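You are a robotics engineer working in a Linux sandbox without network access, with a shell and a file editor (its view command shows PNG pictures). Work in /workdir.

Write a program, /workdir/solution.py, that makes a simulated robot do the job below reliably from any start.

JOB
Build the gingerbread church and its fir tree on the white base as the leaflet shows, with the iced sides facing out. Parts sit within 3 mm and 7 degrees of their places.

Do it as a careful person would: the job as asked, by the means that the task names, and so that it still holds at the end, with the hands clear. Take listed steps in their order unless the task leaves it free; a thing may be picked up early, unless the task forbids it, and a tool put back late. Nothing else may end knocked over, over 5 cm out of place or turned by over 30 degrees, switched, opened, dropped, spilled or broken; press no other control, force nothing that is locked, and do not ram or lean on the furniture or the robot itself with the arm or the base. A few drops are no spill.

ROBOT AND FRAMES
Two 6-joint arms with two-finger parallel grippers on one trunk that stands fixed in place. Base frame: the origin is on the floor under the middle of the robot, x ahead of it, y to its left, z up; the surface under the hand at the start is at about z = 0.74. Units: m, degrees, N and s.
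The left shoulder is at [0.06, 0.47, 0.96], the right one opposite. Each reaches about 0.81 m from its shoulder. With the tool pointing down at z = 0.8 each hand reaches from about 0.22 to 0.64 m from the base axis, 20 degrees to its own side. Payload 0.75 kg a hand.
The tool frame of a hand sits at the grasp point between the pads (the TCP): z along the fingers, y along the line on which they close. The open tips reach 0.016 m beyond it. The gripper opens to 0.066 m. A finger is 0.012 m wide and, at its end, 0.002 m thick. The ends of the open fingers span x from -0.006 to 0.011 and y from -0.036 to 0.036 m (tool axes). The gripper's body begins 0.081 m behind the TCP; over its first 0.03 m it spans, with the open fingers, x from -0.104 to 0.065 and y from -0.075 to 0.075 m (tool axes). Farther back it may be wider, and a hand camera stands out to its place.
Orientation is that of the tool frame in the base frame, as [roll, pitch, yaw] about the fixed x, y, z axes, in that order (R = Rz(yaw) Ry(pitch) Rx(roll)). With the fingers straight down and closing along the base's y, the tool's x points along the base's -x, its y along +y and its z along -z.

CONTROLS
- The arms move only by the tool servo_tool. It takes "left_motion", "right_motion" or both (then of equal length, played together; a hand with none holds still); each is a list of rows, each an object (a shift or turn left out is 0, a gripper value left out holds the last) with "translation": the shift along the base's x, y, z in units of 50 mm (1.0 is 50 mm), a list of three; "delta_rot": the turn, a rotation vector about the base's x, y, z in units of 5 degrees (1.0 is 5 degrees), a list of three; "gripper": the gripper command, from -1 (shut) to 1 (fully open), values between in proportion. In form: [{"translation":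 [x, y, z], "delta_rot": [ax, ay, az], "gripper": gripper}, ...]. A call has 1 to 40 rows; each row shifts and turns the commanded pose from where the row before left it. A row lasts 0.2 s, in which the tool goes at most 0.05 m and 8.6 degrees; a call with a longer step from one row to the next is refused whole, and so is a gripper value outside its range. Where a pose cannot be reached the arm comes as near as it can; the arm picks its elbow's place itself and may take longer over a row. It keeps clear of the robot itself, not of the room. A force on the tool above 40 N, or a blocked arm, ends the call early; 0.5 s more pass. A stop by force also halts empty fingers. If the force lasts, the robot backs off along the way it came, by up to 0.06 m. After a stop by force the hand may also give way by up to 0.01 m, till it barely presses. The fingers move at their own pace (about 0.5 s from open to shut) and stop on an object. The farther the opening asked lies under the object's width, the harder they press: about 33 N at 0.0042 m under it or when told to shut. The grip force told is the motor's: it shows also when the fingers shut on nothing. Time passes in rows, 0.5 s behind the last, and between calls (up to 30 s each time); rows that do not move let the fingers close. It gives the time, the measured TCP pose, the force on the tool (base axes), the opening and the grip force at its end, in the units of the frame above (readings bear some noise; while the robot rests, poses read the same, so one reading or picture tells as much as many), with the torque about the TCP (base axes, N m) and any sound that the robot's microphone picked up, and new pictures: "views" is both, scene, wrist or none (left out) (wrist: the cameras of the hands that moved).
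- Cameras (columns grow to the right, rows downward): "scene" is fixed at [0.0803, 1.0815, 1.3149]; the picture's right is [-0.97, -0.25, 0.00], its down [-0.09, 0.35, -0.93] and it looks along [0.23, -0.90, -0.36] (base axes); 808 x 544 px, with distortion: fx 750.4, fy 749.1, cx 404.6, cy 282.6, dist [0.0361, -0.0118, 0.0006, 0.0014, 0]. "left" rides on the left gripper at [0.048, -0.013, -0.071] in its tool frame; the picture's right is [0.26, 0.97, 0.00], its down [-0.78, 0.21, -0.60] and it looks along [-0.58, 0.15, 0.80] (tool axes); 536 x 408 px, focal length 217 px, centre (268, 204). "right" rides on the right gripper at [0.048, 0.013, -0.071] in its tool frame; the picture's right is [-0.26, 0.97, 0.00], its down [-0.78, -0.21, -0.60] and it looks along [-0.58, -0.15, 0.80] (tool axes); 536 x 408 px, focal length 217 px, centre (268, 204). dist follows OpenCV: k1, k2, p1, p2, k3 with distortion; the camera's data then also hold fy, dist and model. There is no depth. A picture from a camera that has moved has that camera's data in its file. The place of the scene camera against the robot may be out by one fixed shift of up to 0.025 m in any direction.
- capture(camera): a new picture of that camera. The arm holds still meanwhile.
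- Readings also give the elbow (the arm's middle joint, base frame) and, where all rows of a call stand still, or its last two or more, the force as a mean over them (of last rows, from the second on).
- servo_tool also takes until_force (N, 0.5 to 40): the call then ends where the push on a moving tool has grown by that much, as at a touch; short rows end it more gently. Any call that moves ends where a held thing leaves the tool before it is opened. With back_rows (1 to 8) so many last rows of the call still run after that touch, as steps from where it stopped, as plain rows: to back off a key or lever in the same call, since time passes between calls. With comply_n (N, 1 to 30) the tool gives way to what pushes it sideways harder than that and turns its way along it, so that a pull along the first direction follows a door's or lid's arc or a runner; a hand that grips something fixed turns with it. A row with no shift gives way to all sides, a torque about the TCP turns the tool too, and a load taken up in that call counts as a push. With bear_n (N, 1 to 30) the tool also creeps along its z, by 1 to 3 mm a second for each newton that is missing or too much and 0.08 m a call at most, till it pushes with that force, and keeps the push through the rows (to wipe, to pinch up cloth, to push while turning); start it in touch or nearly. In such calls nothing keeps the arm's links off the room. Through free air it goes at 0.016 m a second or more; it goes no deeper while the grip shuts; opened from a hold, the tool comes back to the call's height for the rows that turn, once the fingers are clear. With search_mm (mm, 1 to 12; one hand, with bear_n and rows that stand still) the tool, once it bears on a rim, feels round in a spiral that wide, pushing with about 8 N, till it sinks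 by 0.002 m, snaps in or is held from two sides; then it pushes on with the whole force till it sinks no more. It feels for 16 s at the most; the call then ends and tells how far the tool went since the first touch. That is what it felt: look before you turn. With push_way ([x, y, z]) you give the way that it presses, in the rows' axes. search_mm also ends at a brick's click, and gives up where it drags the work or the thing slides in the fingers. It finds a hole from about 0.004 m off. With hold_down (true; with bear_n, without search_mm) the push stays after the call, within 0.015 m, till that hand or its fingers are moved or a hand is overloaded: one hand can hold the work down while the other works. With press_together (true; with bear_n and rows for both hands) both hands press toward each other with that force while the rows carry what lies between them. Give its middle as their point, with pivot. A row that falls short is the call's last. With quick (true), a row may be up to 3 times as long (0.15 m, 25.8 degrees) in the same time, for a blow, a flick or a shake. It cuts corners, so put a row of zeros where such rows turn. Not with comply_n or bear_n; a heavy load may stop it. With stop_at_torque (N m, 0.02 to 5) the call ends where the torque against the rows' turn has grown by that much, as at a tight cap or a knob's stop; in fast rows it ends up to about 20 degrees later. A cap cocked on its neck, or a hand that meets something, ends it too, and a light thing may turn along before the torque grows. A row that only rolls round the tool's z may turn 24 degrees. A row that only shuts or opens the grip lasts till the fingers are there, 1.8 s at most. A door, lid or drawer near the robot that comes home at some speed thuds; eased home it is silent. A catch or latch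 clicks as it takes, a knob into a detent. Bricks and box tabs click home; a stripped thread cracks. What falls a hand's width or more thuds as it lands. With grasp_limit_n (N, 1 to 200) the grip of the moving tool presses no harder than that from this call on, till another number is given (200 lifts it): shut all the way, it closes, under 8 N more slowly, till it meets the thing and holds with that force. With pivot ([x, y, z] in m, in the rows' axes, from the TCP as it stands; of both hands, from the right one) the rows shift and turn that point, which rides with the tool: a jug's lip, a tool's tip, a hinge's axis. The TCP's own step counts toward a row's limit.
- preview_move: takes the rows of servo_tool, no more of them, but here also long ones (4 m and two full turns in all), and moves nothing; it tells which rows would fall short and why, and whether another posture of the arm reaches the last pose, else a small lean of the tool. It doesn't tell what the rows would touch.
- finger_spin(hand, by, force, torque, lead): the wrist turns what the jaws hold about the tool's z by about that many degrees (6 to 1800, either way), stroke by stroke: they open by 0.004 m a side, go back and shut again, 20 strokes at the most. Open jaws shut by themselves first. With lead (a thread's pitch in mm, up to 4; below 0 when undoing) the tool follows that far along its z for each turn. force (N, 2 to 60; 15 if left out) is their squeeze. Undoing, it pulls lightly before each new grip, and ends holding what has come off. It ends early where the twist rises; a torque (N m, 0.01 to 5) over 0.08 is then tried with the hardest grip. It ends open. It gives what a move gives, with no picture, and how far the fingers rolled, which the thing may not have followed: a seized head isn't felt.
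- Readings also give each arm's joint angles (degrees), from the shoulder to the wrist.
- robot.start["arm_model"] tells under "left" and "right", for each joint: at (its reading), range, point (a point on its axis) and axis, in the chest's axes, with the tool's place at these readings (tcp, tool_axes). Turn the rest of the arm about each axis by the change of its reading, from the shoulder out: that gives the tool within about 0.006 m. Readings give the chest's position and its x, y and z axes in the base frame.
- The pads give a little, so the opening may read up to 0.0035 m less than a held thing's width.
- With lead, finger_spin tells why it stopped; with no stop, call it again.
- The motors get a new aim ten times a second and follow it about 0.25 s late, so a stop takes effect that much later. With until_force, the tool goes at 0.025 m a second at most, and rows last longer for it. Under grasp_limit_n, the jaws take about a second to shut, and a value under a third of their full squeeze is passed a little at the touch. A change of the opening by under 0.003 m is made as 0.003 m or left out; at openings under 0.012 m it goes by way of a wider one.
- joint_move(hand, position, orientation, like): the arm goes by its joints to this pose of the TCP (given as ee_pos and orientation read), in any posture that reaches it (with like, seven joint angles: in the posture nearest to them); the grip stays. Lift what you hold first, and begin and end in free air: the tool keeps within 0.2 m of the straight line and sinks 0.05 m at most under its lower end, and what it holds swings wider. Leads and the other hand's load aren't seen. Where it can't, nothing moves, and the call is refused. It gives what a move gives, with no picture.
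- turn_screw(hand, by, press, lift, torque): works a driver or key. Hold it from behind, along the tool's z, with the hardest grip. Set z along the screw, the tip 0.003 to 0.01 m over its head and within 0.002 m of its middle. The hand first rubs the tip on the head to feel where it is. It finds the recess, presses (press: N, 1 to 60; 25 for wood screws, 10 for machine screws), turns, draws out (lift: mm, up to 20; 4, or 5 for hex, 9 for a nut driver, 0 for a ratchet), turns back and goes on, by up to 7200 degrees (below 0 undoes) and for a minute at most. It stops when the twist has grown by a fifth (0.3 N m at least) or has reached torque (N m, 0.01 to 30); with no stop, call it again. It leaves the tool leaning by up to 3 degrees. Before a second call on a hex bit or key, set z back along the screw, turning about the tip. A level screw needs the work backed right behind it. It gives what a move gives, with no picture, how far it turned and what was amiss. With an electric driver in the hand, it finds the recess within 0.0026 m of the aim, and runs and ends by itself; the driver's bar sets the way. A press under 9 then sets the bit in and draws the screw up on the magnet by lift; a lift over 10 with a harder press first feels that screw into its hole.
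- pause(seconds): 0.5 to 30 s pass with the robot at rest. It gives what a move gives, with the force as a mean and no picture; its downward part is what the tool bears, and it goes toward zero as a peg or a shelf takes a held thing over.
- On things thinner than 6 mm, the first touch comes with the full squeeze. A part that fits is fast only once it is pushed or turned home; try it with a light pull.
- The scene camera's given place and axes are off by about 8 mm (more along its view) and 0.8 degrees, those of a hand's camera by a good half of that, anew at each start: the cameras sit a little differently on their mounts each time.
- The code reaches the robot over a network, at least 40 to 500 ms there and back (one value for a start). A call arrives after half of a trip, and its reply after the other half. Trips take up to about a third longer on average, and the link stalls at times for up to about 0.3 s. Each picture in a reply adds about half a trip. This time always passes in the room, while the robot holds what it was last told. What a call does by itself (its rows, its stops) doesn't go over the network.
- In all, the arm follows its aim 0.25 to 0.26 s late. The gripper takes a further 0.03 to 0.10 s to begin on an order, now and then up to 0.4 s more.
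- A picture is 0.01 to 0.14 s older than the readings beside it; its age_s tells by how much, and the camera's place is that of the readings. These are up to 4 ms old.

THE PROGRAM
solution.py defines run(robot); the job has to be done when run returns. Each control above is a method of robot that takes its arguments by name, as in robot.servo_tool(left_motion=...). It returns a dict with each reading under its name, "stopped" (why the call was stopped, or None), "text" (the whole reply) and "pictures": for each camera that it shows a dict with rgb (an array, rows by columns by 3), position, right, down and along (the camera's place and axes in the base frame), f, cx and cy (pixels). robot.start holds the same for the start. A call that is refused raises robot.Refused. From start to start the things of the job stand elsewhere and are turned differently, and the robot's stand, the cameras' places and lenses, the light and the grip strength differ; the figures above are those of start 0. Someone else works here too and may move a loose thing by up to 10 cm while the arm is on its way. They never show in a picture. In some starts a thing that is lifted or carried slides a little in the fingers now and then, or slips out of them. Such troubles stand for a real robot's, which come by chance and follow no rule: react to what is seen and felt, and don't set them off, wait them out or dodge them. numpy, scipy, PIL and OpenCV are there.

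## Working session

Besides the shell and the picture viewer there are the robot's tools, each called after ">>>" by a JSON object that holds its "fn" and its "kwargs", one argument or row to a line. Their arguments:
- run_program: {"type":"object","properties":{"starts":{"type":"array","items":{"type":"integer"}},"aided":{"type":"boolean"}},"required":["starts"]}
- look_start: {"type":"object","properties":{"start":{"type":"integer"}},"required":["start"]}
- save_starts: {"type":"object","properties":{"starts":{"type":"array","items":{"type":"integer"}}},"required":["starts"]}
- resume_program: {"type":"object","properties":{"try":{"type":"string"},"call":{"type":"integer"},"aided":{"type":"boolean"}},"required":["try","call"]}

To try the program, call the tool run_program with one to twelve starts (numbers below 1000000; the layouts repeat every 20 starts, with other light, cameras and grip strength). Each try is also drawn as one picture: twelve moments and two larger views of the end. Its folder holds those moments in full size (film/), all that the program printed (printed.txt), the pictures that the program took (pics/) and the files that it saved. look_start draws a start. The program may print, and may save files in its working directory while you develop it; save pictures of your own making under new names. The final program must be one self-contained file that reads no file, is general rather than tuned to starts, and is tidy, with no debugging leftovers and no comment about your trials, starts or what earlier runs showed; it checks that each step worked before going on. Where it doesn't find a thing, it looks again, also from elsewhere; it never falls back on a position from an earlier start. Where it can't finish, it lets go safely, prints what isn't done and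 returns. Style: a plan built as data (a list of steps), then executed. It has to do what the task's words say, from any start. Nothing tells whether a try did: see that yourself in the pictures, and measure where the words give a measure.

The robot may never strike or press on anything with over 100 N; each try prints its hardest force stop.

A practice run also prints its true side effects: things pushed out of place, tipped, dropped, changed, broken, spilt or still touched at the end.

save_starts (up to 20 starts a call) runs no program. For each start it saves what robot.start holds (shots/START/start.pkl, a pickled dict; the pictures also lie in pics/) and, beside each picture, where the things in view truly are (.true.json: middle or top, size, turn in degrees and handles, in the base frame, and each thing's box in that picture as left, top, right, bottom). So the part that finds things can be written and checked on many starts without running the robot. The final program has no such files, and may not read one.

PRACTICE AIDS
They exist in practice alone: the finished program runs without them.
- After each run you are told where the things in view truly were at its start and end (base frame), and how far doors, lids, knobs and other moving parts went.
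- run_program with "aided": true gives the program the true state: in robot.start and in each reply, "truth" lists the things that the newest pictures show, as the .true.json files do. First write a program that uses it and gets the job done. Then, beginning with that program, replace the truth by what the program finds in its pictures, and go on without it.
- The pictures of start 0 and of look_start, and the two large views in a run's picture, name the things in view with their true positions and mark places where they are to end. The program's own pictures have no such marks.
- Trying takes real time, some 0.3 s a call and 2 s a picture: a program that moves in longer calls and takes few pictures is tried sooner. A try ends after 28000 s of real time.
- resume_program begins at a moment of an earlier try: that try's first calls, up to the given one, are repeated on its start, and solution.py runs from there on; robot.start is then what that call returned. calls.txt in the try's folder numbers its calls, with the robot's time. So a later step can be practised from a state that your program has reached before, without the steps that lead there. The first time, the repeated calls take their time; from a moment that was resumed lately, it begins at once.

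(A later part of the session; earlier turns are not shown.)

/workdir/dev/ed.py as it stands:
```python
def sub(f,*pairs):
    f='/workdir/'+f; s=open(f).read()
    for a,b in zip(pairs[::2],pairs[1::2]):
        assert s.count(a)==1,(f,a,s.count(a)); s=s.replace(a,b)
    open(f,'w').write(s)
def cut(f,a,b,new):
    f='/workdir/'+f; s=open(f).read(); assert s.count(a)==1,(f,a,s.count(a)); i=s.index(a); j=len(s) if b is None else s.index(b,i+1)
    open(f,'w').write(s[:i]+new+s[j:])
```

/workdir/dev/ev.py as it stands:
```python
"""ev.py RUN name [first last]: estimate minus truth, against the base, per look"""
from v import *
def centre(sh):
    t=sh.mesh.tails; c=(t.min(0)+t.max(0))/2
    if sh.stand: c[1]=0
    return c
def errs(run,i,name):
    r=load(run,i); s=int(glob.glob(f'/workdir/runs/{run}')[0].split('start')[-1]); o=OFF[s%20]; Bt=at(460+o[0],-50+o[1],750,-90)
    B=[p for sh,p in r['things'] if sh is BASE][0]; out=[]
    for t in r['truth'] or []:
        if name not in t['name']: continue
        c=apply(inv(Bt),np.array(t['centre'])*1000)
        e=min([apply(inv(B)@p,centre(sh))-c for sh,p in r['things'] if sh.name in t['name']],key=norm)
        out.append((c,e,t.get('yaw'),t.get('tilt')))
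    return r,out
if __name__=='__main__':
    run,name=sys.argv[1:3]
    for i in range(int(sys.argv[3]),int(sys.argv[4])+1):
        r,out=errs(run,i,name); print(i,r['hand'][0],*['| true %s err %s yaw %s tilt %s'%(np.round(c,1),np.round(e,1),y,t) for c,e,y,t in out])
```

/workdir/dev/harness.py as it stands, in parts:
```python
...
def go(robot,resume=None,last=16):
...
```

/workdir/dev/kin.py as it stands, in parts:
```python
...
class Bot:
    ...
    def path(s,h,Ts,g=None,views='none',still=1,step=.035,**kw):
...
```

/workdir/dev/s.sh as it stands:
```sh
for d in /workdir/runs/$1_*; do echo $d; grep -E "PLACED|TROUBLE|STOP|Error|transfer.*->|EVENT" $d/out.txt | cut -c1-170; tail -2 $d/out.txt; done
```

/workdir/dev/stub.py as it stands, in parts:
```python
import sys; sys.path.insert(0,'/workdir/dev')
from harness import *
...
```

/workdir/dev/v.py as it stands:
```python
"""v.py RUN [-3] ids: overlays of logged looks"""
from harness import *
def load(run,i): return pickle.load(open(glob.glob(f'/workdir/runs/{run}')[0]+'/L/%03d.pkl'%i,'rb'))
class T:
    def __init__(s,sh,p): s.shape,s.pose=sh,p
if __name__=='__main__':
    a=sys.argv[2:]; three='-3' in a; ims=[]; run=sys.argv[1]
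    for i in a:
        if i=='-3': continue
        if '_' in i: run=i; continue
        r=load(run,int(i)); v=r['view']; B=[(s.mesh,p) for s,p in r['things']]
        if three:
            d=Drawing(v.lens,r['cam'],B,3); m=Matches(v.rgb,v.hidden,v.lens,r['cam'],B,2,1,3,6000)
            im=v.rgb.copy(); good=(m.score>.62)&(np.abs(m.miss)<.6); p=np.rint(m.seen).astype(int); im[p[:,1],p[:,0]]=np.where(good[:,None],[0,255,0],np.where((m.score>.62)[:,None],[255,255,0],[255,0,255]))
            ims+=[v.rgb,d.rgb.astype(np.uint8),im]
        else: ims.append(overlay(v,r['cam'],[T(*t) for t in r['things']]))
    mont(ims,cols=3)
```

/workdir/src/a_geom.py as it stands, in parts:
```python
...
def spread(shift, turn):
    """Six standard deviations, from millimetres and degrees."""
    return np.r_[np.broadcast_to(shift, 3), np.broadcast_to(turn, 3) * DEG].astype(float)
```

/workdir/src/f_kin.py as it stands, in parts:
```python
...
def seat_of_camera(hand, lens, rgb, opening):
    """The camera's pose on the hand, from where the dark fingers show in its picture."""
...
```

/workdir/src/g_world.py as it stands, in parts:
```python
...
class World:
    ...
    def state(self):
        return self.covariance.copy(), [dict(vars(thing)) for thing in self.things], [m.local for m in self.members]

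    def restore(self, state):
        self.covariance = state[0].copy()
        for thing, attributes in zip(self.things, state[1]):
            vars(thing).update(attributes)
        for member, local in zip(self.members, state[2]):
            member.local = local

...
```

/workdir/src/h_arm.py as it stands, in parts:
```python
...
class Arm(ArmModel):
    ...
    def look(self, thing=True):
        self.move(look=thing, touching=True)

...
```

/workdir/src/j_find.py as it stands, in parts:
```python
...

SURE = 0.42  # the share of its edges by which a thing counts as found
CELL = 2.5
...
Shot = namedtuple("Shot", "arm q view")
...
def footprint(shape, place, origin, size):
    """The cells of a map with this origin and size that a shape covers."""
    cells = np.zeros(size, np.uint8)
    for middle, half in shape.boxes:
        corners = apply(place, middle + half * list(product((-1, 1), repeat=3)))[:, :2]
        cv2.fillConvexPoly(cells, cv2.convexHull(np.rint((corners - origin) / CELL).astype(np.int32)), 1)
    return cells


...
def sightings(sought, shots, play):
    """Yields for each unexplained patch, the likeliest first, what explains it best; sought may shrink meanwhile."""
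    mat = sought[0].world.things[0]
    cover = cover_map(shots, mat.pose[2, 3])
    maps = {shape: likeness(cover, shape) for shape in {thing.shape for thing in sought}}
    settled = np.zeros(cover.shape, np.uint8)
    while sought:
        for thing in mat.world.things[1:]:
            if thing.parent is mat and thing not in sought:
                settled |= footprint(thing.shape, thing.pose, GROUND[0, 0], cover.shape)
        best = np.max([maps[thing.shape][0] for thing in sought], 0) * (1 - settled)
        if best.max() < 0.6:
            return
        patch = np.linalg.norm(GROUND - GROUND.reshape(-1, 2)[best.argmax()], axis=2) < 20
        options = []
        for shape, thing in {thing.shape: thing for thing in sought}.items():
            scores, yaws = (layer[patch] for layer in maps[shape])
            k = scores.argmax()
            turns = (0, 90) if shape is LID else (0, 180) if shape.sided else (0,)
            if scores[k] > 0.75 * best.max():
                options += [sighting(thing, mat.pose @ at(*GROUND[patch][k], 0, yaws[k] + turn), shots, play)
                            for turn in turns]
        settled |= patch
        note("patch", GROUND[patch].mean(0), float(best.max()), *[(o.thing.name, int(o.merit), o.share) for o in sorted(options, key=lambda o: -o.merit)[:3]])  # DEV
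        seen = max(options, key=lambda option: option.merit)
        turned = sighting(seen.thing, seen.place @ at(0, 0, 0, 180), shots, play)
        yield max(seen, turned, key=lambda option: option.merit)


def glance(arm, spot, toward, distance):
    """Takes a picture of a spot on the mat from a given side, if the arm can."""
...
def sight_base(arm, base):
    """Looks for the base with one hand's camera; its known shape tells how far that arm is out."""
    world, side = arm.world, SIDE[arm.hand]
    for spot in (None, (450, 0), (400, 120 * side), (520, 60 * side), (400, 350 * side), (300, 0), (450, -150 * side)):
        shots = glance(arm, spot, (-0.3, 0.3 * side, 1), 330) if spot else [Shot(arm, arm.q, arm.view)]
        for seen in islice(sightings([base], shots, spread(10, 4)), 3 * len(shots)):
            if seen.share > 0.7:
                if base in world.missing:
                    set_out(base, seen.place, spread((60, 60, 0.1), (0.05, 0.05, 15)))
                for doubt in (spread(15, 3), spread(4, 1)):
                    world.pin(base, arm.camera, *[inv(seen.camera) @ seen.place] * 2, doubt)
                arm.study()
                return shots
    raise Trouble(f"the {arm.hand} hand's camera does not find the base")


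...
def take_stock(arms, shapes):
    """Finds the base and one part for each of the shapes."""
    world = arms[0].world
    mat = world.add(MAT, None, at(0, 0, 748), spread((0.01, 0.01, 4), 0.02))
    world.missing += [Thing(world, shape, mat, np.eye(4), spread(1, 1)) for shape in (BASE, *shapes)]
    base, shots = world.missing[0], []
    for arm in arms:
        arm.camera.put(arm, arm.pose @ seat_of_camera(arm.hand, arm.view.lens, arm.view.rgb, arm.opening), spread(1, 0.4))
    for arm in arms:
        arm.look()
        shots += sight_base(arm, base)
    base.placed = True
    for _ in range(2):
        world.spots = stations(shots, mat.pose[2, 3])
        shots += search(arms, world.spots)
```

View /workdir/start0/pics/000_scene.png

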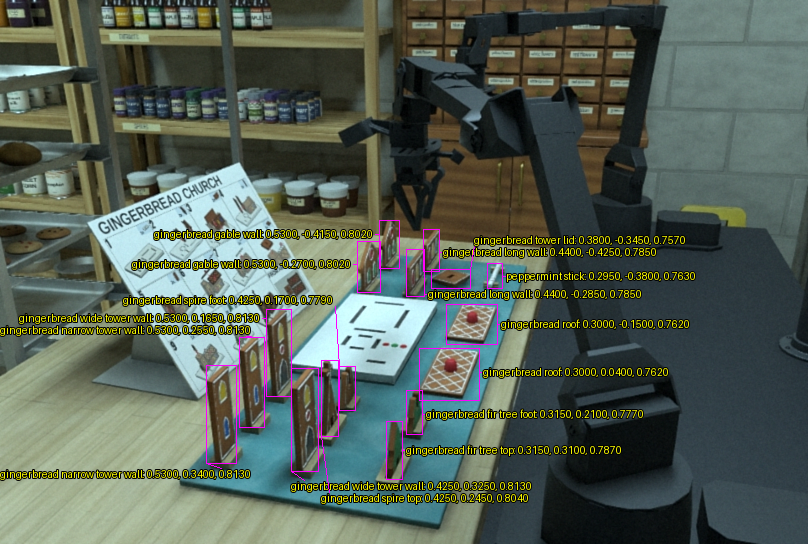

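```bash
cd /workdir && cat runs/017_start1/out.txt | cut -c1-200; cat start0/pics/000_scene.true.json 2>/dev/null | head -c 1500; python3 -c "
import json
d=json.load(open('shots/0/pics/000_scene.true.json'))
print(d.keys())
for t in d['things']: print({k:v for k,v in t.items() if k!='box'})
"
```

```text
1 #0 l t1/2 mat 1 0.00 0 0.00 | 0.65
1 patch [407.5  50. ] 1.02 base 728 0.92 base 122 0.45
1 #1 l t1/3 base 1252 0.95 20570 0.99 | 0.94
2 #2 r t3/6 base 1129 0.40 23430 0.99 | 0.41 0.37
2 patch [420.   37.5] 0.88 base 765 0.91 base -366 0.02
2 #3 r t3/7 base 1125 0.41 23274 0.99 | 0.41 0.37
3 #4 r t7/12 base 702 0.80 6827 0.98 | 0.78
4 #5 r t11/17 base 219 0.50 5229 0.99 | 0.53 0.50
5 #6 r t14/21 base 1870 0.85 37655 1.00 | 0.02 0.81
6 #7 r t17/26 base 856 0.89 12527 1.00 | 0.87
7 #8 l t20/29 base 931 0.84 12781 0.99 | 0.83
8 #9 l t23/34 base 1595 0.96 25324 0.99 | 0.95
9 #10 l t27/39 base 290 0.59 2994 1.00 | 0.59
10 #11 l t30/43 base 0 0.00 0 0.00 | 0.65
10 patch [257.5 -42.5] 1.81 roof 2044 0.81
10 patch [260. 415.] 1.78 fir tree top 397 0.89 spire top 148 0.52 fir tree foot 60 0.47
10 patch [252.5 147.5] 1.74 roof 2393 0.79
10 patch [ 257.5 -272.5] 1.73 peppermint stick 354 0.75
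10 patch [262.5 315. ] 1.68 fir tree foot 596 0.86 spire foot -119 0.25 spire top -254 0.22
10 patch [370. 355.] 1.57 spire top 826 0.86 spire foot 30 0.38 narrow tower wall -85 0.28
10 patch [372.5 280. ] 1.56 spire foot 446 0.75 narrow tower wall -56 0.30 wide tower wall -120 0.25
10 patch [ 342.5 -222.5] 1.56 tower lid 737 0.83 tower lid 119 0.43
10 patch [475.  277.5] 1.32 wide tower wall 1086 0.86 narrow tower wall 511 0.62 wide tower wall 362 0.70
10 patch [370. 435.] 1.28 wide tower wall 672 0.87 wide tower wall 228 0.62 narrow tower wall -67 0.24
10 patch [ 402.5 -315. ] 1.24 long wall 1255 0.86 long wall 242 0.50 narrow tower wall -78 0.27
10 patch [472.5 367.5] 1.20 narrow tower wall 991 0.76 narrow tower wall 312 0.64
10 patch [ 400.  -177.5] 1.20 long wall 904 0.73 long wall 186 0.46 gable wall -150 0.25
10 patch [ 257.5 -222.5] 1.09 narrow tower wall -286 0.01 narrow tower wall -470 0.01
10 patch [ 255.  -312.5] 1.07 narrow tower wall -153 0.03 narrow tower wall -266 0.01
10 patch [470.  452.5] 1.06 narrow tower wall 536 0.75 narrow tower wall 197 0.65
10 patch [370. 300.] 0.87 gable wall -294 0.18 gable wall -801 0.08
10 patch [372.5 320. ] 0.86 gable wall -313 0.18 gable wall -856 0.07
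10 patch [ 180.  -207.5] 0.84 gable wall -214 0.00 gable wall -215 0.00
10 patch [ 487.5 -167.5] 0.84 gable wall 1462 0.90 gable wall 349 0.58
10 patch [185.  -5.] 0.82 gable wall -182 0.09 gable wall -280 0.00
10 patch [ 257.5 -252.5] 0.81 gable wall -269 0.12 gable wall -491 0.08
10 patch [175. 285.] 0.80 gable wall -107 0.20 gable wall -211 0.15
10 patch [185.  15.] 0.79 gable wall -183 0.09 gable wall -280 0.00
10 patch [182.5 257.5] 0.78 gable wall -87 0.21 gable wall -189 0.15
10 patch [185. -25.] 0.77 gable wall -183 0.09 gable wall -278 0.01
10 patch [ 257.5 -292.5] 0.75 gable wall -266 0.12 gable wall -456 0.09
10 patch [170.  387.5] 0.73 gable wall -102 0.14 gable wall -132 0.12
10 patch [182.5 125. ] 0.73 gable wall -1 0.35 gable wall -65 0.18
10 patch [185. -45.] 0.73 gable wall -197 0.09 gable wall -223 0.00
10 patch [ 490.  -302.5] 0.72 gable wall 646 0.87 gable wall 214 0.60
10 STEP 0 gable wall
dict_keys(['time_s', 'things'])
{'name': 'gingerbread gable wall', 'centre': [0.53, -0.27, 0.802], 'size': [0.132, 0.008, 0.104], 'yaw': -90.0, 'tilt': 0, 'foot_top_z': [0.75, 0.854]}
{'name': 'gingerbread gable wall', 'centre': [0.53, -0.415, 0.802], 'size': [0.132, 0.008, 0.104], 'yaw': -90.0, 'tilt': 0, 'foot_top_z': [0.75, 0.854]}
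{'name': 'gingerbread long wall', 'centre': [0.44, -0.285, 0.785], 'size': [0.112, 0.008, 0.07], 'yaw': -90.0, 'tilt': 0, 'foot_top_z': [0.75, 0.82]}
{'name': 'gingerbread long wall', 'centre': [0.44, -0.425, 0.785], 'size': [0.112, 0.008, 0.07], 'yaw': -90.0, 'tilt': 0, 'foot_top_z': [0.75, 0.82]}
{'name': 'gingerbread narrow tower wall', 'centre': [0.53, 0.34, 0.813], 'size': [0.042, 0.008, 0.127], 'yaw': -90.0, 'tilt': 0, 'foot_top_z': [0.75, 0.877]}
{'name': 'gingerbread narrow tower wall', 'centre': [0.53, 0.255, 0.813], 'size': [0.042, 0.008, 0.127], 'yaw': -90.0, 'tilt': 0, 'foot_top_z': [0.75, 0.877]}
{'name': 'gingerbread wide tower wall', 'centre': [0.53, 0.165, 0.813], 'size': [0.054, 0.008, 0.127], 'yaw': -90.0, 'tilt': 0, 'foot_top_z': [0.75, 0.877]}
{'name': 'gingerbread wide tower wall', 'centre': [0.425, 0.325, 0.813], 'size': [0.054, 0.008, 0.127], 'yaw': -90.0, 'tilt': 0, 'foot_top_z': [0.75, 0.877]}
{'name': 'gingerbread spire foot', 'centre': [0.425, 0.17, 0.779], 'size': [0.05, 0.008, 0.058], 'yaw': -90.0, 'tilt': 0, 'foot_top_z': [0.75, 0.807]}
{'name': 'gingerbread spire top', 'centre': [0.425, 0.245, 0.804], 'size': [0.05, 0.008, 0.109], 'yaw': -90.0, 'tilt': 0, 'foot_top_z': [0.75, 0.859]}
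{'name': 'gingerbread fir tree foot', 'centre': [0.315, 0.21, 0.777], 'size': [0.058, 0.008, 0.055], 'yaw': -90.0, 'tilt': 0, 'foot_top_z': [0.75, 0.805]}
{'name': 'gingerbread fir tree top', 'centre': [0.315, 0.31, 0.787], 'size': [0.058, 0.008, 0.074], 'yaw': -90.0, 'tilt': 0, 'foot_top_z': [0.75, 0.824]}
{'name': 'gingerbread roof', 'centre': [0.3, -0.15, 0.762], 'size': [0.146, 0.066, 0.025], 'yaw': -90.0, 'tilt': 0, 'foot_top_z': [0.75, 0.775]}
{'name': 'gingerbread roof', 'centre': [0.3, 0.04, 0.762], 'size': [0.146, 0.066, 0.025], 'yaw': -90.0, 'tilt': 0, 'foot_top_z': [0.75, 0.775]}
{'name': 'peppermint stick', 'centre': [0.295, -0.38, 0.763], 'size': [0.13, 0.01, 0.01], 'yaw': -90.0, 'tilt': 0, 'foot_top_z': [0.758, 0.768]}
{'name': 'gingerbread tower lid', 'centre': [0.38, -0.345, 0.757], 'size': [0.058, 0.064, 0.015], 'yaw': 160.0, 'tilt': 0, 'foot_top_z': [0.75, 0.765]}
```

```bash
cd /workdir && cat > /tmp/e.py <<'EOF'
import sys; sys.path.insert(0,'/workdir/dev')
from ed import *
sub('src/j_find.py',
'SURE = 0.42','SURE = 0.55',
'''    """The cells of a map with this origin and size that a shape covers."""
    cells = np.zeros(size, np.uint8)
    for middle, half in shape.boxes:
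''','''    """The cells of a map with this origin and size that the lower part of a shape covers."""
    cells = np.zeros(size, np.uint8)
    for middle, half in shape.boxes[:2]:
''',
'if thing.parent is mat and thing not in sought:','if isinstance(thing.parent, Thing) and thing not in sought:',
'if best.max() < 0.6:','if best.max() < 0.55:',
'''        shots = glance(arm, spot, (-0.3, 0.3 * side, 1), 330) if spot else [Shot(arm, arm.q, arm.view)]
''','''        unfitted = world.state()
        shots = glance(arm, spot, (-0.3, 0.3 * side, 1), 330) if spot else [Shot(arm, arm.q, arm.view)]
        world.restore(unfitted)
''',
'''        arm.camera.put(arm, arm.pose @ seat_of_camera(arm.hand, arm.view.lens, arm.view.rgb, arm.opening), spread(1, 0.4))
    for arm in arms:
        arm.look()
''','''        seat = seat_of_camera(arm.hand, arm.view.lens, arm.view.rgb, arm.opening)
        arm.camera.put(arm, arm.pose @ seat, spread(1, 0.4))
        arm.look()
    for arm in arms:
''')
EOF
python3 /tmp/e.py && cat > solution.py <<'EOF'
import sys; sys.path.insert(0,'/workdir/dev')
from harness import go
def run(robot): go(robot)
EOF
```

```text
(no output)
```

>>> {"fn": "run_program", "kwargs": {
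  "starts": [1,12],
  "aided": true
}}

```text
start 1: the program ran to its end; ended at 1034 s after 354 calls; force stops 0; side effects: none; picture: runs/018_start1/film.png
truly, at the start (base frame, m): gingerbread gable wall middle [0.48, -0.17, 0.802], turned -90.0 degrees; gingerbread gable wall middle [0.48, -0.315, 0.802], turned -90.0 degrees; gingerbread long wall middle [0.39, -0.185, 0.785], turned -90.0 degrees; gingerbread long wall middle [0.39, -0.325, 0.785], turned -90.0 degrees; gingerbread narrow tower wall middle [0.48, 0.44, 0.813], turned -90.0 degrees; gingerbread narrow tower wall middle [0.48, 0.355, 0.813], turned -90.0 degrees; gingerbread wide tower wall middle [0.48, 0.265, 0.813], turned -90.0 degrees; gingerbread wide tower wall middle [0.375, 0.425, 0.813], turned -90.0 degrees; gingerbread spire foot middle [0.375, 0.27, 0.779], turned -90.0 degrees; gingerbread spire top middle [0.375, 0.345, 0.804], turned -90.0 degrees; gingerbread fir tree foot middle [0.265, 0.31, 0.777], turned -90.0 degrees; gingerbread fir tree top middle [0.265, 0.41, 0.787], turned -90.0 degrees; gingerbread roof middle [0.25, -0.05, 0.762], turned -90.0 degrees; gingerbread roof middle [0.25, 0.14, 0.762], turned -90.0 degrees; peppermint stick middle [0.245, -0.28, 0.763], turned -90.0 degrees; gingerbread tower lid middle [0.331, -0.229, 0.757], turned 100.0 degrees
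truly, at the end (base frame, m): gingerbread gable wall middle [0.41, -0.069, 0.808], turned 0.0 degrees; gingerbread gable wall middle [0.41, 0.053, 0.808], turned 180.0 degrees; gingerbread long wall middle [0.369, -0.008, 0.791], turned -90.0 degrees; gingerbread narrow tower wall middle [0.411, 0.076, 0.82], turned 0.0 degrees; gingerbread wide tower wall middle [0.384, 0.1, 0.819], turned -89.0 degrees; gingerbread wide tower wall middle [0.436, 0.1, 0.819], turned 90.0 degrees; gingerbread spire foot middle [0.41, 0.098, 0.912], turned -180.0 degrees; gingerbread spire top middle [0.41, 0.098, 0.946], turned 89.0 degrees; gingerbread fir tree foot middle [0.366, 0.162, 0.783], turned 180.0 degrees; gingerbread fir tree top middle [0.366, 0.163, 0.805], turned 90.0 degrees; gingerbread roof middle [0.445, -0.008, 0.85], turned 90.0 degrees; gingerbread roof middle [0.375, -0.008, 0.85], turned 90.0 degrees; peppermint stick middle [0.41, -0.007, 0.867], turned 90.0 degrees; gingerbread tower lid middle [0.411, 0.098, 0.884], turned 90.0 degrees

start 12: the program ran to its end; ended at 574 s after 206 calls; force stops 0; side effects: none; picture: runs/018_start12/film.png
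truly, at the start (base frame, m): gingerbread gable wall middle [0.53, -0.12, 0.802], turned -90.0 degrees; gingerbread gable wall middle [0.53, -0.265, 0.802], turned -90.0 degrees; gingerbread long wall middle [0.44, -0.135, 0.785], turned -90.0 degrees; gingerbread long wall middle [0.44, -0.275, 0.785], turned -90.0 degrees; gingerbread narrow tower wall middle [0.53, 0.49, 0.813], turned -90.0 degrees; gingerbread narrow tower wall middle [0.53, 0.405, 0.813], turned -90.0 degrees; gingerbread wide tower wall middle [0.53, 0.315, 0.813], turned -90.0 degrees; gingerbread wide tower wall middle [0.425, 0.475, 0.813], turned -90.0 degrees; gingerbread spire foot middle [0.425, 0.32, 0.779], turned -90.0 degrees; gingerbread spire top middle [0.425, 0.395, 0.804], turned -90.0 degrees; gingerbread fir tree foot middle [0.315, 0.36, 0.777], turned -90.0 degrees; gingerbread fir tree top middle [0.315, 0.46, 0.787], turned -90.0 degrees; gingerbread roof middle [0.3, 0.0, 0.762], turned -90.0 degrees; gingerbread roof middle [0.3, 0.19, 0.762], turned -90.0 degrees; peppermint stick middle [0.295, -0.23, 0.763], turned -90.0 degrees; gingerbread tower lid middle [0.363, -0.338, 0.757], turned 70.0 degrees
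truly, at the end (base frame, m): gingerbread gable wall middle [0.461, -0.019, 0.808], turned 0.0 degrees; gingerbread gable wall middle [0.461, 0.103, 0.808], turned 180.0 degrees; gingerbread long wall middle [0.42, 0.042, 0.791], turned -90.0 degrees; gingerbread narrow tower wall middle [0.46, 0.127, 0.819], turned 0.0 degrees; gingerbread narrow tower wall middle [0.46, 0.173, 0.819], turned -180.0 degrees; gingerbread wide tower wall middle [0.434, 0.15, 0.819], turned -90.0 degrees; gingerbread wide tower wall middle [0.486, 0.15, 0.819], turned 90.0 degrees; gingerbread spire foot middle [0.425, 0.32, 0.779], turned -90.0 degrees; gingerbread spire top middle [0.425, 0.395, 0.804], turned -90.0 degrees; gingerbread fir tree foot middle [0.315, 0.36, 0.777], turned -90.0 degrees; gingerbread fir tree top middle [0.315, 0.46, 0.787], turned -90.0 degrees; gingerbread roof middle [0.3, 0.0, 0.762], turned -90.0 degrees; gingerbread roof middle [0.3, 0.19, 0.762], turned -90.0 degrees; peppermint stick middle [0.295, -0.23, 0.763], turned -90.0 degrees; gingerbread tower lid middle [0.363, -0.338, 0.757], turned 70.0 degrees
Stopped: no arm can bring the roof to its place. Not in place: roof, roof, peppermint stick, tower lid, fir tree foot, spire foot, fir tree top, spire top
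```

```bash
cd /workdir && bash dev/s.sh 018
```

```text
/workdir/runs/018_start1
28 PLACED gable wall [-0.54 -0.45 -0.55 | -0.03 0.25 0.03] 0.76 0.26
49 PLACED gable wall [-0.30 0.14 -0.51 | -0.04 0.24 -0.18] 0.54 0.30
71 PLACED long wall [-0.64 0.42 -0.15 | 0.66 -0.42 0.21] 0.90 0.81
101 PLACED long wall [-0.32 0.13 -0.45 | 0.46 -0.01 -0.16] 0.58 0.49
123 PLACED narrow tower wall [0.62 0.36 -0.68 | 0.31 -0.21 0.41] 0.78 0.55
142 PLACED narrow tower wall [-0.12 0.23 -0.82 | 0.15 -0.23 0.25] 0.91 0.37
160 PLACED wide tower wall [-0.52 0.02 -0.67 | 0.13 -0.09 0.48] 0.91 0.51
180 PLACED wide tower wall [-0.29 0.16 -0.93 | 0.10 -0.10 0.55] 1.01 0.57
180 transfer 4.6 roof right [ 0.  0. 18.] t0 -> right [ 0.  0. 18.] t40 at [ 239. -121.  751.]
192 STOP True None time: 557.0
192 TROUBLE the right arm was stopped
193 transfer 4.7 roof right [ 2.  1. 18.] t12 -> right [ 0.  0. 18.] t40 at [ 239. -121.  751.]
197 STOP True stopped in row 3 (right hand): the held thing left the tool; the commanded pose is now the measured one time: 570.8
197 TROUBLE the roof slipped out of the fingers
215 PLACED roof [-0.54 -0.25 0.28 | 0.94 -0.04 -0.11] 0.76 0.95
228 PLACED roof [-0.55 0.71 0.09 | -0.31 0.07 -0.04] 0.95 0.32
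246 PLACED peppermint stick [0.67 -0.33 0.88 | 0.75 -0.27 -0.10] 1.16 0.29
246 transfer 6.0 tower lid right [ 0.  0. 12.] t0 -> left [ 0.  0. 12.] t0 at [255.   3. 751.]
277 PLACED tower lid [-0.77 -0.16 -0.62 | -0.45 0.30 -0.21] 0.97 0.58
294 PLACED fir tree foot [-0.22 0.28 -0.46 | 0.07 0.07 -0.27] 0.55 0.28
314 PLACED spire foot [1.01 -0.80 -0.44 | -0.24 -0.62 -0.28] 1.07 0.72
333 PLACED fir tree top [-0.70 0.42 -0.23 | 0.45 0.53 -0.67] 0.45 0.96
351 PLACED spire top [0.50 1.09 -0.48 | 0.82 -0.00 -0.71] 0.76 1.09
351 PLACED spire top [0.50 1.09 -0.48 | 0.82 -0.00 -0.71] 0.76 1.09
352 #147 l t1023/1963 spire top 172 0.37 831 1.00 | 0.73
/workdir/runs/018_start12
11 transfer 4.9 gable wall right [20.  0. 68.] t60 -> left [-20.   0.  68.] t0 at [274.  26. 936.]
39 PLACED gable wall [-0.77 0.70 0.20 | 0.28 0.67 -0.07] 0.51 0.73
39 transfer 4.8 gable wall right [20.  0. 68.] t50 -> left [ 0.  0. 78.] t30 at [280. -34. 917.]
73 PLACED gable wall [1.12 -0.18 -1.02 | 0.16 -0.63 0.08] 1.21 0.65
73 transfer 6.6 long wall right [44.  0. 55.] t70 -> left [10.  0. 55.] t10 at [204.  61. 932.]
110 PLACED long wall [0.74 0.72 -0.00 | 0.75 0.52 -0.25] 1.09 0.95
131 PLACED long wall [-0.06 0.55 0.13 | 0.26 -0.39 -0.06] 0.51 0.47
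154 PLACED narrow tower wall [-0.26 -0.56 1.00 | -0.18 0.10 -0.30] 1.07 0.37
171 PLACED narrow tower wall [0.47 0.60 -0.22 | 0.15 -0.07 0.08] 0.63 0.18
187 PLACED wide tower wall [-0.33 0.08 -0.98 | 0.15 -0.12 0.57] 1.08 0.60
204 PLACED wide tower wall [0.11 0.36 -0.94 | 0.21 0.18 0.45] 1.01 0.53
204 TROUBLE no arm can bring the roof to its place
204 TROUBLE no arm can bring the roof to its place
204 TROUBLE no arm can bring the roof to its place
204 TROUBLE no arm can bring the roof to its place
204 TROUBLE no arm can bring the roof to its place
204 TROUBLE no arm can bring the roof to its place
204 TROUBLE no arm can bring the roof to its place
204 TROUBLE no arm can bring the roof to its place
```

View /workdir/runs/018_start1/film.png

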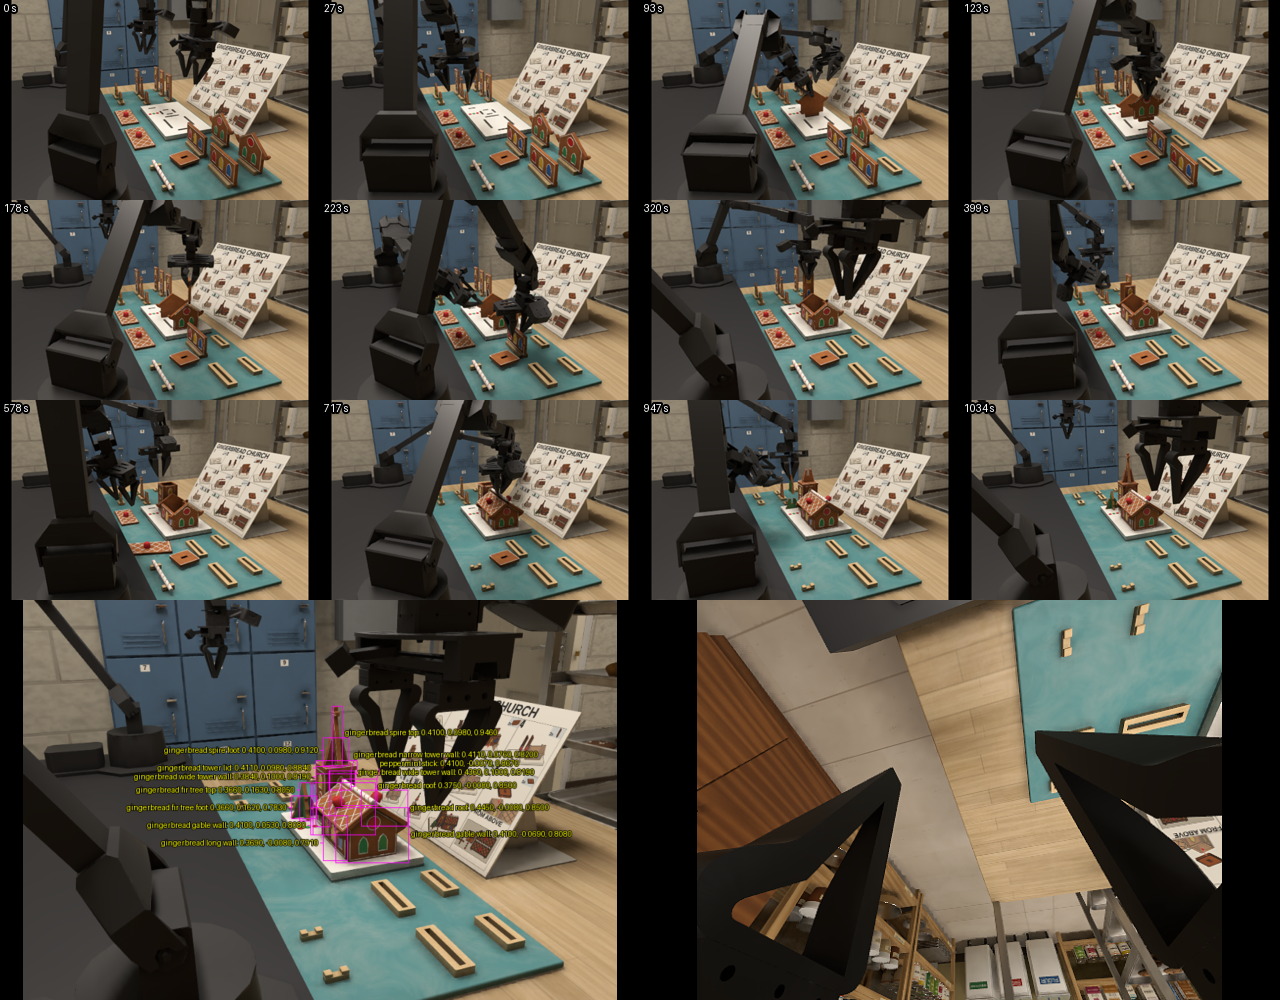

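```bash
cd /workdir && sed -n '/STEP 8/,/STEP 12/p' runs/018_start1/out.txt | cut -c1-190
```

```text
180 STEP 8 roof
180 transfer 4.6 roof right [ 0.  0. 18.] t0 -> right [ 0.  0. 18.] t40 at [ 239. -121.  751.]
181 #73 r t519/978 roof 3769 0.88 24221 1.00 | 0.70
182 #74 r t522/984 roof 4493 0.73 37053 0.99 | 0.69 0.73 0.75 [-0.26 0.05 0.00 | -0.00 -0.00 -0.04]
182 grasp [-0.50 -0.49 -0.05 | -0.21 -0.02 0.00]
183 shut 3.00 18.70 13.20
184 #75 r t527/995 roof 3723 0.76 31785 0.99 | 0.71 0.76 0.75 [-0.01 0.01 0.07 | -0.01 0.02 -0.00]
185 #76 r t538/1017 roof 3821 0.74 31201 0.99 | 0.33 0.31 0.30 0.04 0.74 [2.24 -0.05 0.43 | -0.80 -23.45 4.29]
187 hover 7 [-7.   1.2  7.5] [7.9 3.7 4.8]
188 hover 7 [-6.5  1.3  7.3] [7.8 2.1 1.3]
189 hover 7 [-6.6  0.5  7.4] [11.3  8.2 -3.2]
190 hover 7 [-6.1  0.4  7.5] [11.   6.9 -3.3]
191 peck 0 [ 0. -0.] [-6.01 -0.25 14.31 | 1.68 -8.94 -1.11] 0.50 [ 9.3  4.5 -3.1] 12.80
192 STOP True None time: 557.0
left_ee_pos: [0.3809, 0.0947, 0.93]
left_orientation: [176.9, 0.9, 88.6]
left_wrist_force: [-0.1, -1.2, 0.3]
left_ft_torque: [0.0, 0.01, 0.0]
left_grip_width: 0.0176
left_grip_force: 0.0
left_joint angles: [50.2, 27.7, 0.0, 75.5, -1.9, 74.1, -40.8]
left_elbow: [0.1832, 0.322, 1.198]
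righ
192 TROUBLE the right arm was stopped
193 #77 r t559/1065 roof 3240 0.68 31904 0.98 | 0.77 0.02 0.68 [-0.64 -0.26 1.89 | -4.30 34.69 -2.21]
193 transfer 4.7 roof right [ 2.  1. 18.] t12 -> right [ 0.  0. 18.] t40 at [ 239. -121.  751.]
194 #78 r t564/1076 roof 3101 0.56 31952 0.99 | 0.83 0.02 0.56 [2.98 0.60 0.01 | -0.62 -5.43 -16.28]
196 hover 7 [-7.1 -4.2  0.6] [10.9 -0.9  4.1]
197 STOP True stopped in row 3 (right hand): the held thing left the tool; the commanded pose is now the measured one time: 570.8
left_ee_pos: [0.3807, 0.0948, 0.9305]
left_orientation: [176.9, 0.9, 88.6]
left_wrist_force: [3.3, -5.2, 1.3]
left_ft_torque: [0.2, 0.16, 0.01]
left_grip_width: 0.0176
left_grip_force: 0.0
left_joint angles: [50.2, 27.7, 0.0, 75.5, -1.9, 74.1, -40.8]
left_elbow: [0.183, 0.3231, 1.1979]
r
197 TROUBLE the roof slipped out of the fingers
198 #79 r t573/1095 roof 2634 0.03 28850 0.54 | 0.26 0.22 0.19
199 #80 r t578/1101 peppermint stick 264 0.61 1552 0.99 | 0.85
199 patch [ 250. -125.] 1.14 roof 872 0.78
199 transfer 1.6 roof right [ 0.  0. 18.] t40
200 #81 r t584/1112 roof 3600 0.61 27062 0.98 | 0.62 0.61 0.62 [0.26 -1.09 0.02 | 0.00 -0.02 0.13]
201 #82 r t587/1117 roof 5083 0.36 47472 0.96 | 0.71 0.36 0.38 [0.23 -0.84 -0.01 | -0.01 -0.01 0.35]
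201 grasp [0.23 -0.69 0.30 | -0.12 0.21 -0.15]
202 shut 3.00 19.10 12.50
203 #83 r t592/1128 roof 4902 0.34 46605 0.96 | 0.77 0.34 0.34 [-0.00 -0.03 0.02 | 0.04 -0.05 0.01]
205 #84 r t604/1151 roof 3842 0.40 46682 0.97 | 0.73 0.40 0.35 [0.02 -0.04 0.06 | 0.05 0.02 0.05]
208 #85 l t615/1171 roof 1209 0.41 5846 0.99 | 0.73 0.41 0.43 [-0.78 -0.04 -0.13 | -0.04 0.03 -0.12]
209 #86 r t617/1176 roof 4064 0.39 46664 0.97 | 0.72 0.39 0.35 [0.04 -0.02 0.02 | 0.06 -0.02 0.01]
209 above [-0.37 -1.83 0.59 | 0.18 -0.07 0.04]
209 line [-0.37 -0.63 -0.91 | 0.18 -0.07 0.04]
212 #87 r t622/1185 roof 4047 0.36 46674 0.96 | 0.71 0.36 0.36 [0.01 -0.01 0.00 | 0.03 -0.01 0.00]
212 line [-0.65 -0.65 -0.04 | 0.12 0.33 0.02]
215 #88 r t627/1194 roof 3476 0.74 26575 0.99 | 0.86 0.74 0.73 [-0.05 0.09 -0.09 | 0.02 -0.01 -0.02]
215 PLACED roof [-0.54 -0.25 0.28 | 0.94 -0.04 -0.11] 0.76 0.95
215 STEP 9 roof
215 transfer 0.4 roof left [ 0.  0. 18.] t10
216 #89 l t635/1204 roof 2809 0.93 20304 1.00 | 0.63
217 #90 l t638/1208 roof 3770 0.83 29679 0.99 | 0.65
217 grasp [-0.55 -2.33 0.92 | 0.21 0.16 0.05]
220 shut 3.00 19.10 15.80
221 #91 l t644/1220 roof 3250 0.76 25327 0.99 | 0.62 0.76 0.77 [0.05 -0.11 -0.30 | 0.03 -0.05 0.02]
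222 #92 l t658/1248 roof 2631 0.65 25482 0.99 | 0.80 0.65 0.74 [0.12 -0.11 -0.30 | 0.09 -0.03 0.04]
225 #93 r t666/1264 roof 1708 0.78 10377 0.99 | 0.82 0.78 0.76 [-0.79 0.07 0.45 | -0.08 -0.17 -0.09]
226 #94 l t669/1269 roof 2649 0.69 25400 0.99 | 0.83 0.69 0.75 [0.21 -0.13 -0.46 | 0.16 -0.07 0.12]
226 above [-0.17 1.57 1.38 | -0.08 -0.11 -0.15]
226 line [-0.17 0.37 -0.12 | -0.08 -0.11 -0.15]
228 #95 l t673/1277 roof 2509 0.91 17908 1.00 | 0.87
228 PLACED roof [-0.55 0.71 0.09 | -0.31 0.07 -0.04] 0.95 0.32
228 STEP 10 peppermint stick
228 transfer 1.6 peppermint stick right [0. 0. 3.] t10
230 #96 r t688/1295 peppermint stick 388 0.57 4026 0.95 | 0.88 0.42 0.57 [-0.85 -0.05 -1.26 | -0.35 -0.63 0.05]
231 #97 r t691/1299 peppermint stick 420 0.50 6367 0.92 | 0.72 0.50 0.50 [-0.32 0.06 -0.12 | -0.12 -0.07 0.01]
231 grasp [-1.02 -0.84 0.13 | -0.28 -0.06 0.03]
232 shut 1.70 9.40 4.00
234 shut 2.20 8.50 16.30
235 #98 r t698/1315 peppermint stick 369 0.55 5610 0.93 | 0.91 0.55 0.60 [-0.10 -0.05 0.71 | 0.07 -0.61 -0.08]
236 #99 r t706/1328 peppermint stick 371 0.58 5861 0.91 | 0.84 0.58 0.61 [0.16 -0.15 1.45 | -0.13 -1.57 -0.18]
239 #100 l t715/1346 peppermint stick 138 0.79 950 1.00 | 0.65 0.79 0.76 [-0.08 -0.03 -1.05 | -0.06 0.22 0.78]
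240 #101 r t717/1351 peppermint stick 387 0.65 5696 0.91 | 0.74 0.37 0.65 [-0.28 -0.06 1.29 | 0.03 -0.75 -0.17]
240 above [0.78 -0.80 4.39 | 0.13 0.51 -0.04]
240 line [0.78 -0.80 -1.61 | 0.13 0.51 -0.04]
242 #102 r t721/1358 peppermint stick 380 0.62 5639 0.91 | 0.75 0.62 0.61 [-0.80 -0.02 0.51 | 0.17 0.14 0.03]
242 line [0.06 -0.02 -0.19 | 0.30 -0.10 -0.06]
245 #103 r t726/1368 peppermint stick 459 0.69 3908 0.94 | 0.85 0.56 0.69 [0.94 0.10 -2.97 | 0.88 -0.41 -0.00]
246 #104 l t728/1371 peppermint stick 128 0.91 1210 1.00 | 0.68
246 PLACED peppermint stick [0.67 -0.33 0.88 | 0.75 -0.27 -0.10] 1.16 0.29
246 STEP 11 tower lid
246 transfer 6.0 tower lid right [ 0.  0. 12.] t0 -> left [ 0.  0. 12.] t0 at [255.   3. 751.]
247 #105 r t734/1380 tower lid 1028 0.71 11553 0.99 | 0.82 0.71 0.71 [0.01 0.07 0.00 | -0.00 0.00 -0.14]
248 #106 r t737/1384 tower lid 1203 0.45 20179 0.98 | 0.86 0.45 0.45 [0.11 0.14 0.00 | 0.00 0.00 -0.25]
248 grasp [0.14 -1.27 0.35 | -0.15 -0.01 -0.15]
249 shut 4.00 55.60 12.80
250 #107 r t742/1395 tower lid 1215 0.47 19328 0.98 | 0.82 0.47 0.43 [-0.08 -0.00 -0.07 | 0.19 0.06 0.00]
251 #108 r t750/1408 tower lid 1119 0.39 19273 0.97 | 0.91 0.39 0.39 [-0.01 0.00 -0.20 | -0.00 0.04 0.01]
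253 hover 7 [-0.5  1.7  1.1] [ 5.  13.5 -4.1]
254 hover 7 [-0.4 -1.1 -1.2] [-2.3 -6.   0.5]
255 peck 0 [ 0. -0.] [0.69 0.39 0.37 | 0.08 -0.07 -0.07] 0.50 [-0.3  1.4  3.3] 12.80
256 #109 r t757/1421 tower lid 1073 0.38 19230 0.97 | 0.82 0.38 0.38 [0.03 0.01 -0.13 | -0.19 0.04 -0.03]
256 seen [0.41 0.26 0.41 | -0.07 -0.14 -0.02]
259 #110 r t762/1430 tower lid 878 0.57 11175 0.98 | 0.61 0.57 0.56 [-0.06 0.08 0.03 | 0.03 -0.02 0.01]
261 #111 l t775/1446 tower lid 869 0.72 9771 0.99 | 0.65 0.72 0.75 [-0.20 0.46 -0.75 | 0.06 -0.09 0.16]
262 #112 l t778/1451 tower lid 1064 0.71 15929 0.99 | 0.59 0.71 0.73 [-0.05 -0.03 0.00 | -0.02 -0.01 0.16]
262 grasp [-0.90 -0.76 0.80 | 0.24 -0.36 -0.40]
263 shut 4.00 55.60 12.50
264 #113 l t784/1462 tower lid 1013 0.66 15264 0.99 | 0.64 0.66 0.74 [0.10 -0.13 -0.40 | -0.15 0.16 -0.11]
264 transfer 0.9 tower lid left [-0. -1. 12.] t1
265 #114 l t792/1478 tower lid 859 0.62 15320 1.00 | 0.83 0.62 0.65 [0.15 -0.10 -0.43 | -0.29 0.17 -0.08]
268 #115 r t804/1499 tower lid 289 0.58 2703 0.99 | 0.80 0.58 0.64 [-0.29 -0.06 -0.30 | -0.11 -0.16 0.30]
268 above [-1.39 -1.13 15.48 | -0.09 -0.02 -0.43]
269 hover 10 [ 0.2 -1.3  0.2] [ 4.7 -4.9  1.2]
270 peck 0 [ 0. -0.] [0.77 0.11 3.69 | 0.01 -0.03 -0.10] 3.50 [1.5 0.3 2.5] 13.20
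271 peck 0 [ 0. -0.] [-0.02 0.06 1.20 | -0.09 -0.03 -0.09] 0.19 [ 1.1 -0.5  3.7] 12.00
272 peck 0 [ 0. -0.] [-0.65 0.01 0.70 | -0.19 0.07 -0.19] -2.50 [-0.6  0.4  6.1] 12.80
273 peck 0 [ 0. -0.] [-1.19 -0.43 0.30 | -0.29 0.17 -0.19] -4.00 [ 1.5 -1.6  8.2] 12.80
274 #116 r t812/1518 tower lid 298 0.60 2460 0.99 | 0.80 0.60 0.53 [-1.24 0.20 -0.72 | -0.07 0.03 0.25]
274 seen [-1.13 -0.34 -0.06 | -0.42 0.16 -0.22]
277 #117 l t817/1533 tower lid 716 0.81 9530 1.00 | 0.84
277 PLACED tower lid [-0.77 -0.16 -0.62 | -0.45 0.30 -0.21] 0.97 0.58
277 STEP 12 fir tree foot
```

```bash
cd /workdir/dev && python3 v.py 018_start1 74 75 76 77 78 79 80 81 82 && python3 ev.py 018_start1 roof 73 82; sed -n 180,200p ../runs/018_start1/calls.txt | cut -c1-400
```

```text
73 r | true [ 100. -160.   12.] err [ 0.1 -0.1  0.3] yaw -90.0 tilt 0 | true [ -90. -160.   12.] err [ 0.1 -0.1  0.3] yaw -90.0 tilt 0
74 r | true [ 100. -160.   12.] err [ 0.1 -0.1  0.3] yaw -90.0 tilt 0 | true [ -90. -160.   12.] err [ 0.1 -0.1  0.3] yaw -90.0 tilt 0
75 r | true [  99. -161.   40.] err [-0.3 -0.3 -0.1] yaw -90.0 tilt 0 | true [ -90. -160.   12.] err [ 0.1 -0.1  0.3] yaw -90.0 tilt 0
76 r | true [ 175. -162.   43.] err [0.2 0.2 0.4] yaw 172.0 tilt 23 | true [ -90. -160.   12.] err [ 0.1 -0.1  0.3] yaw -90.0 tilt 0
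77 r | true [ 161. -172.   83.] err [ 0.4 -0.  -0.3] yaw 177.0 tilt 26 | true [ -90. -160.   12.] err [ 0.1 -0.1  0.3] yaw -90.0 tilt 0
78 r | true [ 175. -158.   42.] err [-0.1 -0.1 -0.1] yaw 166.0 tilt 4 | true [ -90. -160.   12.] err [ 0.1 -0.1  0.3] yaw -90.0 tilt 0
79 r | true [ 177. -156.   12.] err [ -4.3 -32.6  44.4] yaw 166.0 tilt 0 | true [ -90. -160.   12.] err [ 0.1 -0.1  0.3] yaw -90.0 tilt 0
80 r | true [ 177. -156.   12.] err [-266.9   -4.1    0.3] yaw 166.0 tilt 0 | true [ -90. -160.   12.] err [ 0.1 -0.1  0.3] yaw -90.0 tilt 0
81 r | true [ 177. -156.   12.] err [ 0.7 -0.   0.5] yaw 166.0 tilt 0 | true [ -90. -160.   12.] err [ 0.  -0.1  0.3] yaw -90.0 tilt 0
82 r | true [ 177. -156.   12.] err [ 0.7 -0.1  0.4] yaw 166.0 tilt 0 | true [ -90. -160.   12.] err [ 0.  -0.1  0.3] yaw -90.0 tilt 0
180 485.8 s servo_tool
181 519.2 s servo_tool
182 521.7 s servo_tool
183 524.5 s servo_tool
184 526.7 s servo_tool
185 537.8 s servo_tool
186 541.7 s servo_tool
187 544.5 s servo_tool
188 546.5 s servo_tool
189 548.8 s servo_tool
190 551.6 s servo_tool
191 555.2 s servo_tool
192 557.0 s servo_tool
193 559.2 s servo_tool
194 563.9 s servo_tool
195 567.6 s servo_tool
196 569.1 s servo_tool
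197 570.8 s servo_tool
198 573.0 s servo_tool
199 577.5 s servo_tool
200 583.9 s servo_tool
```

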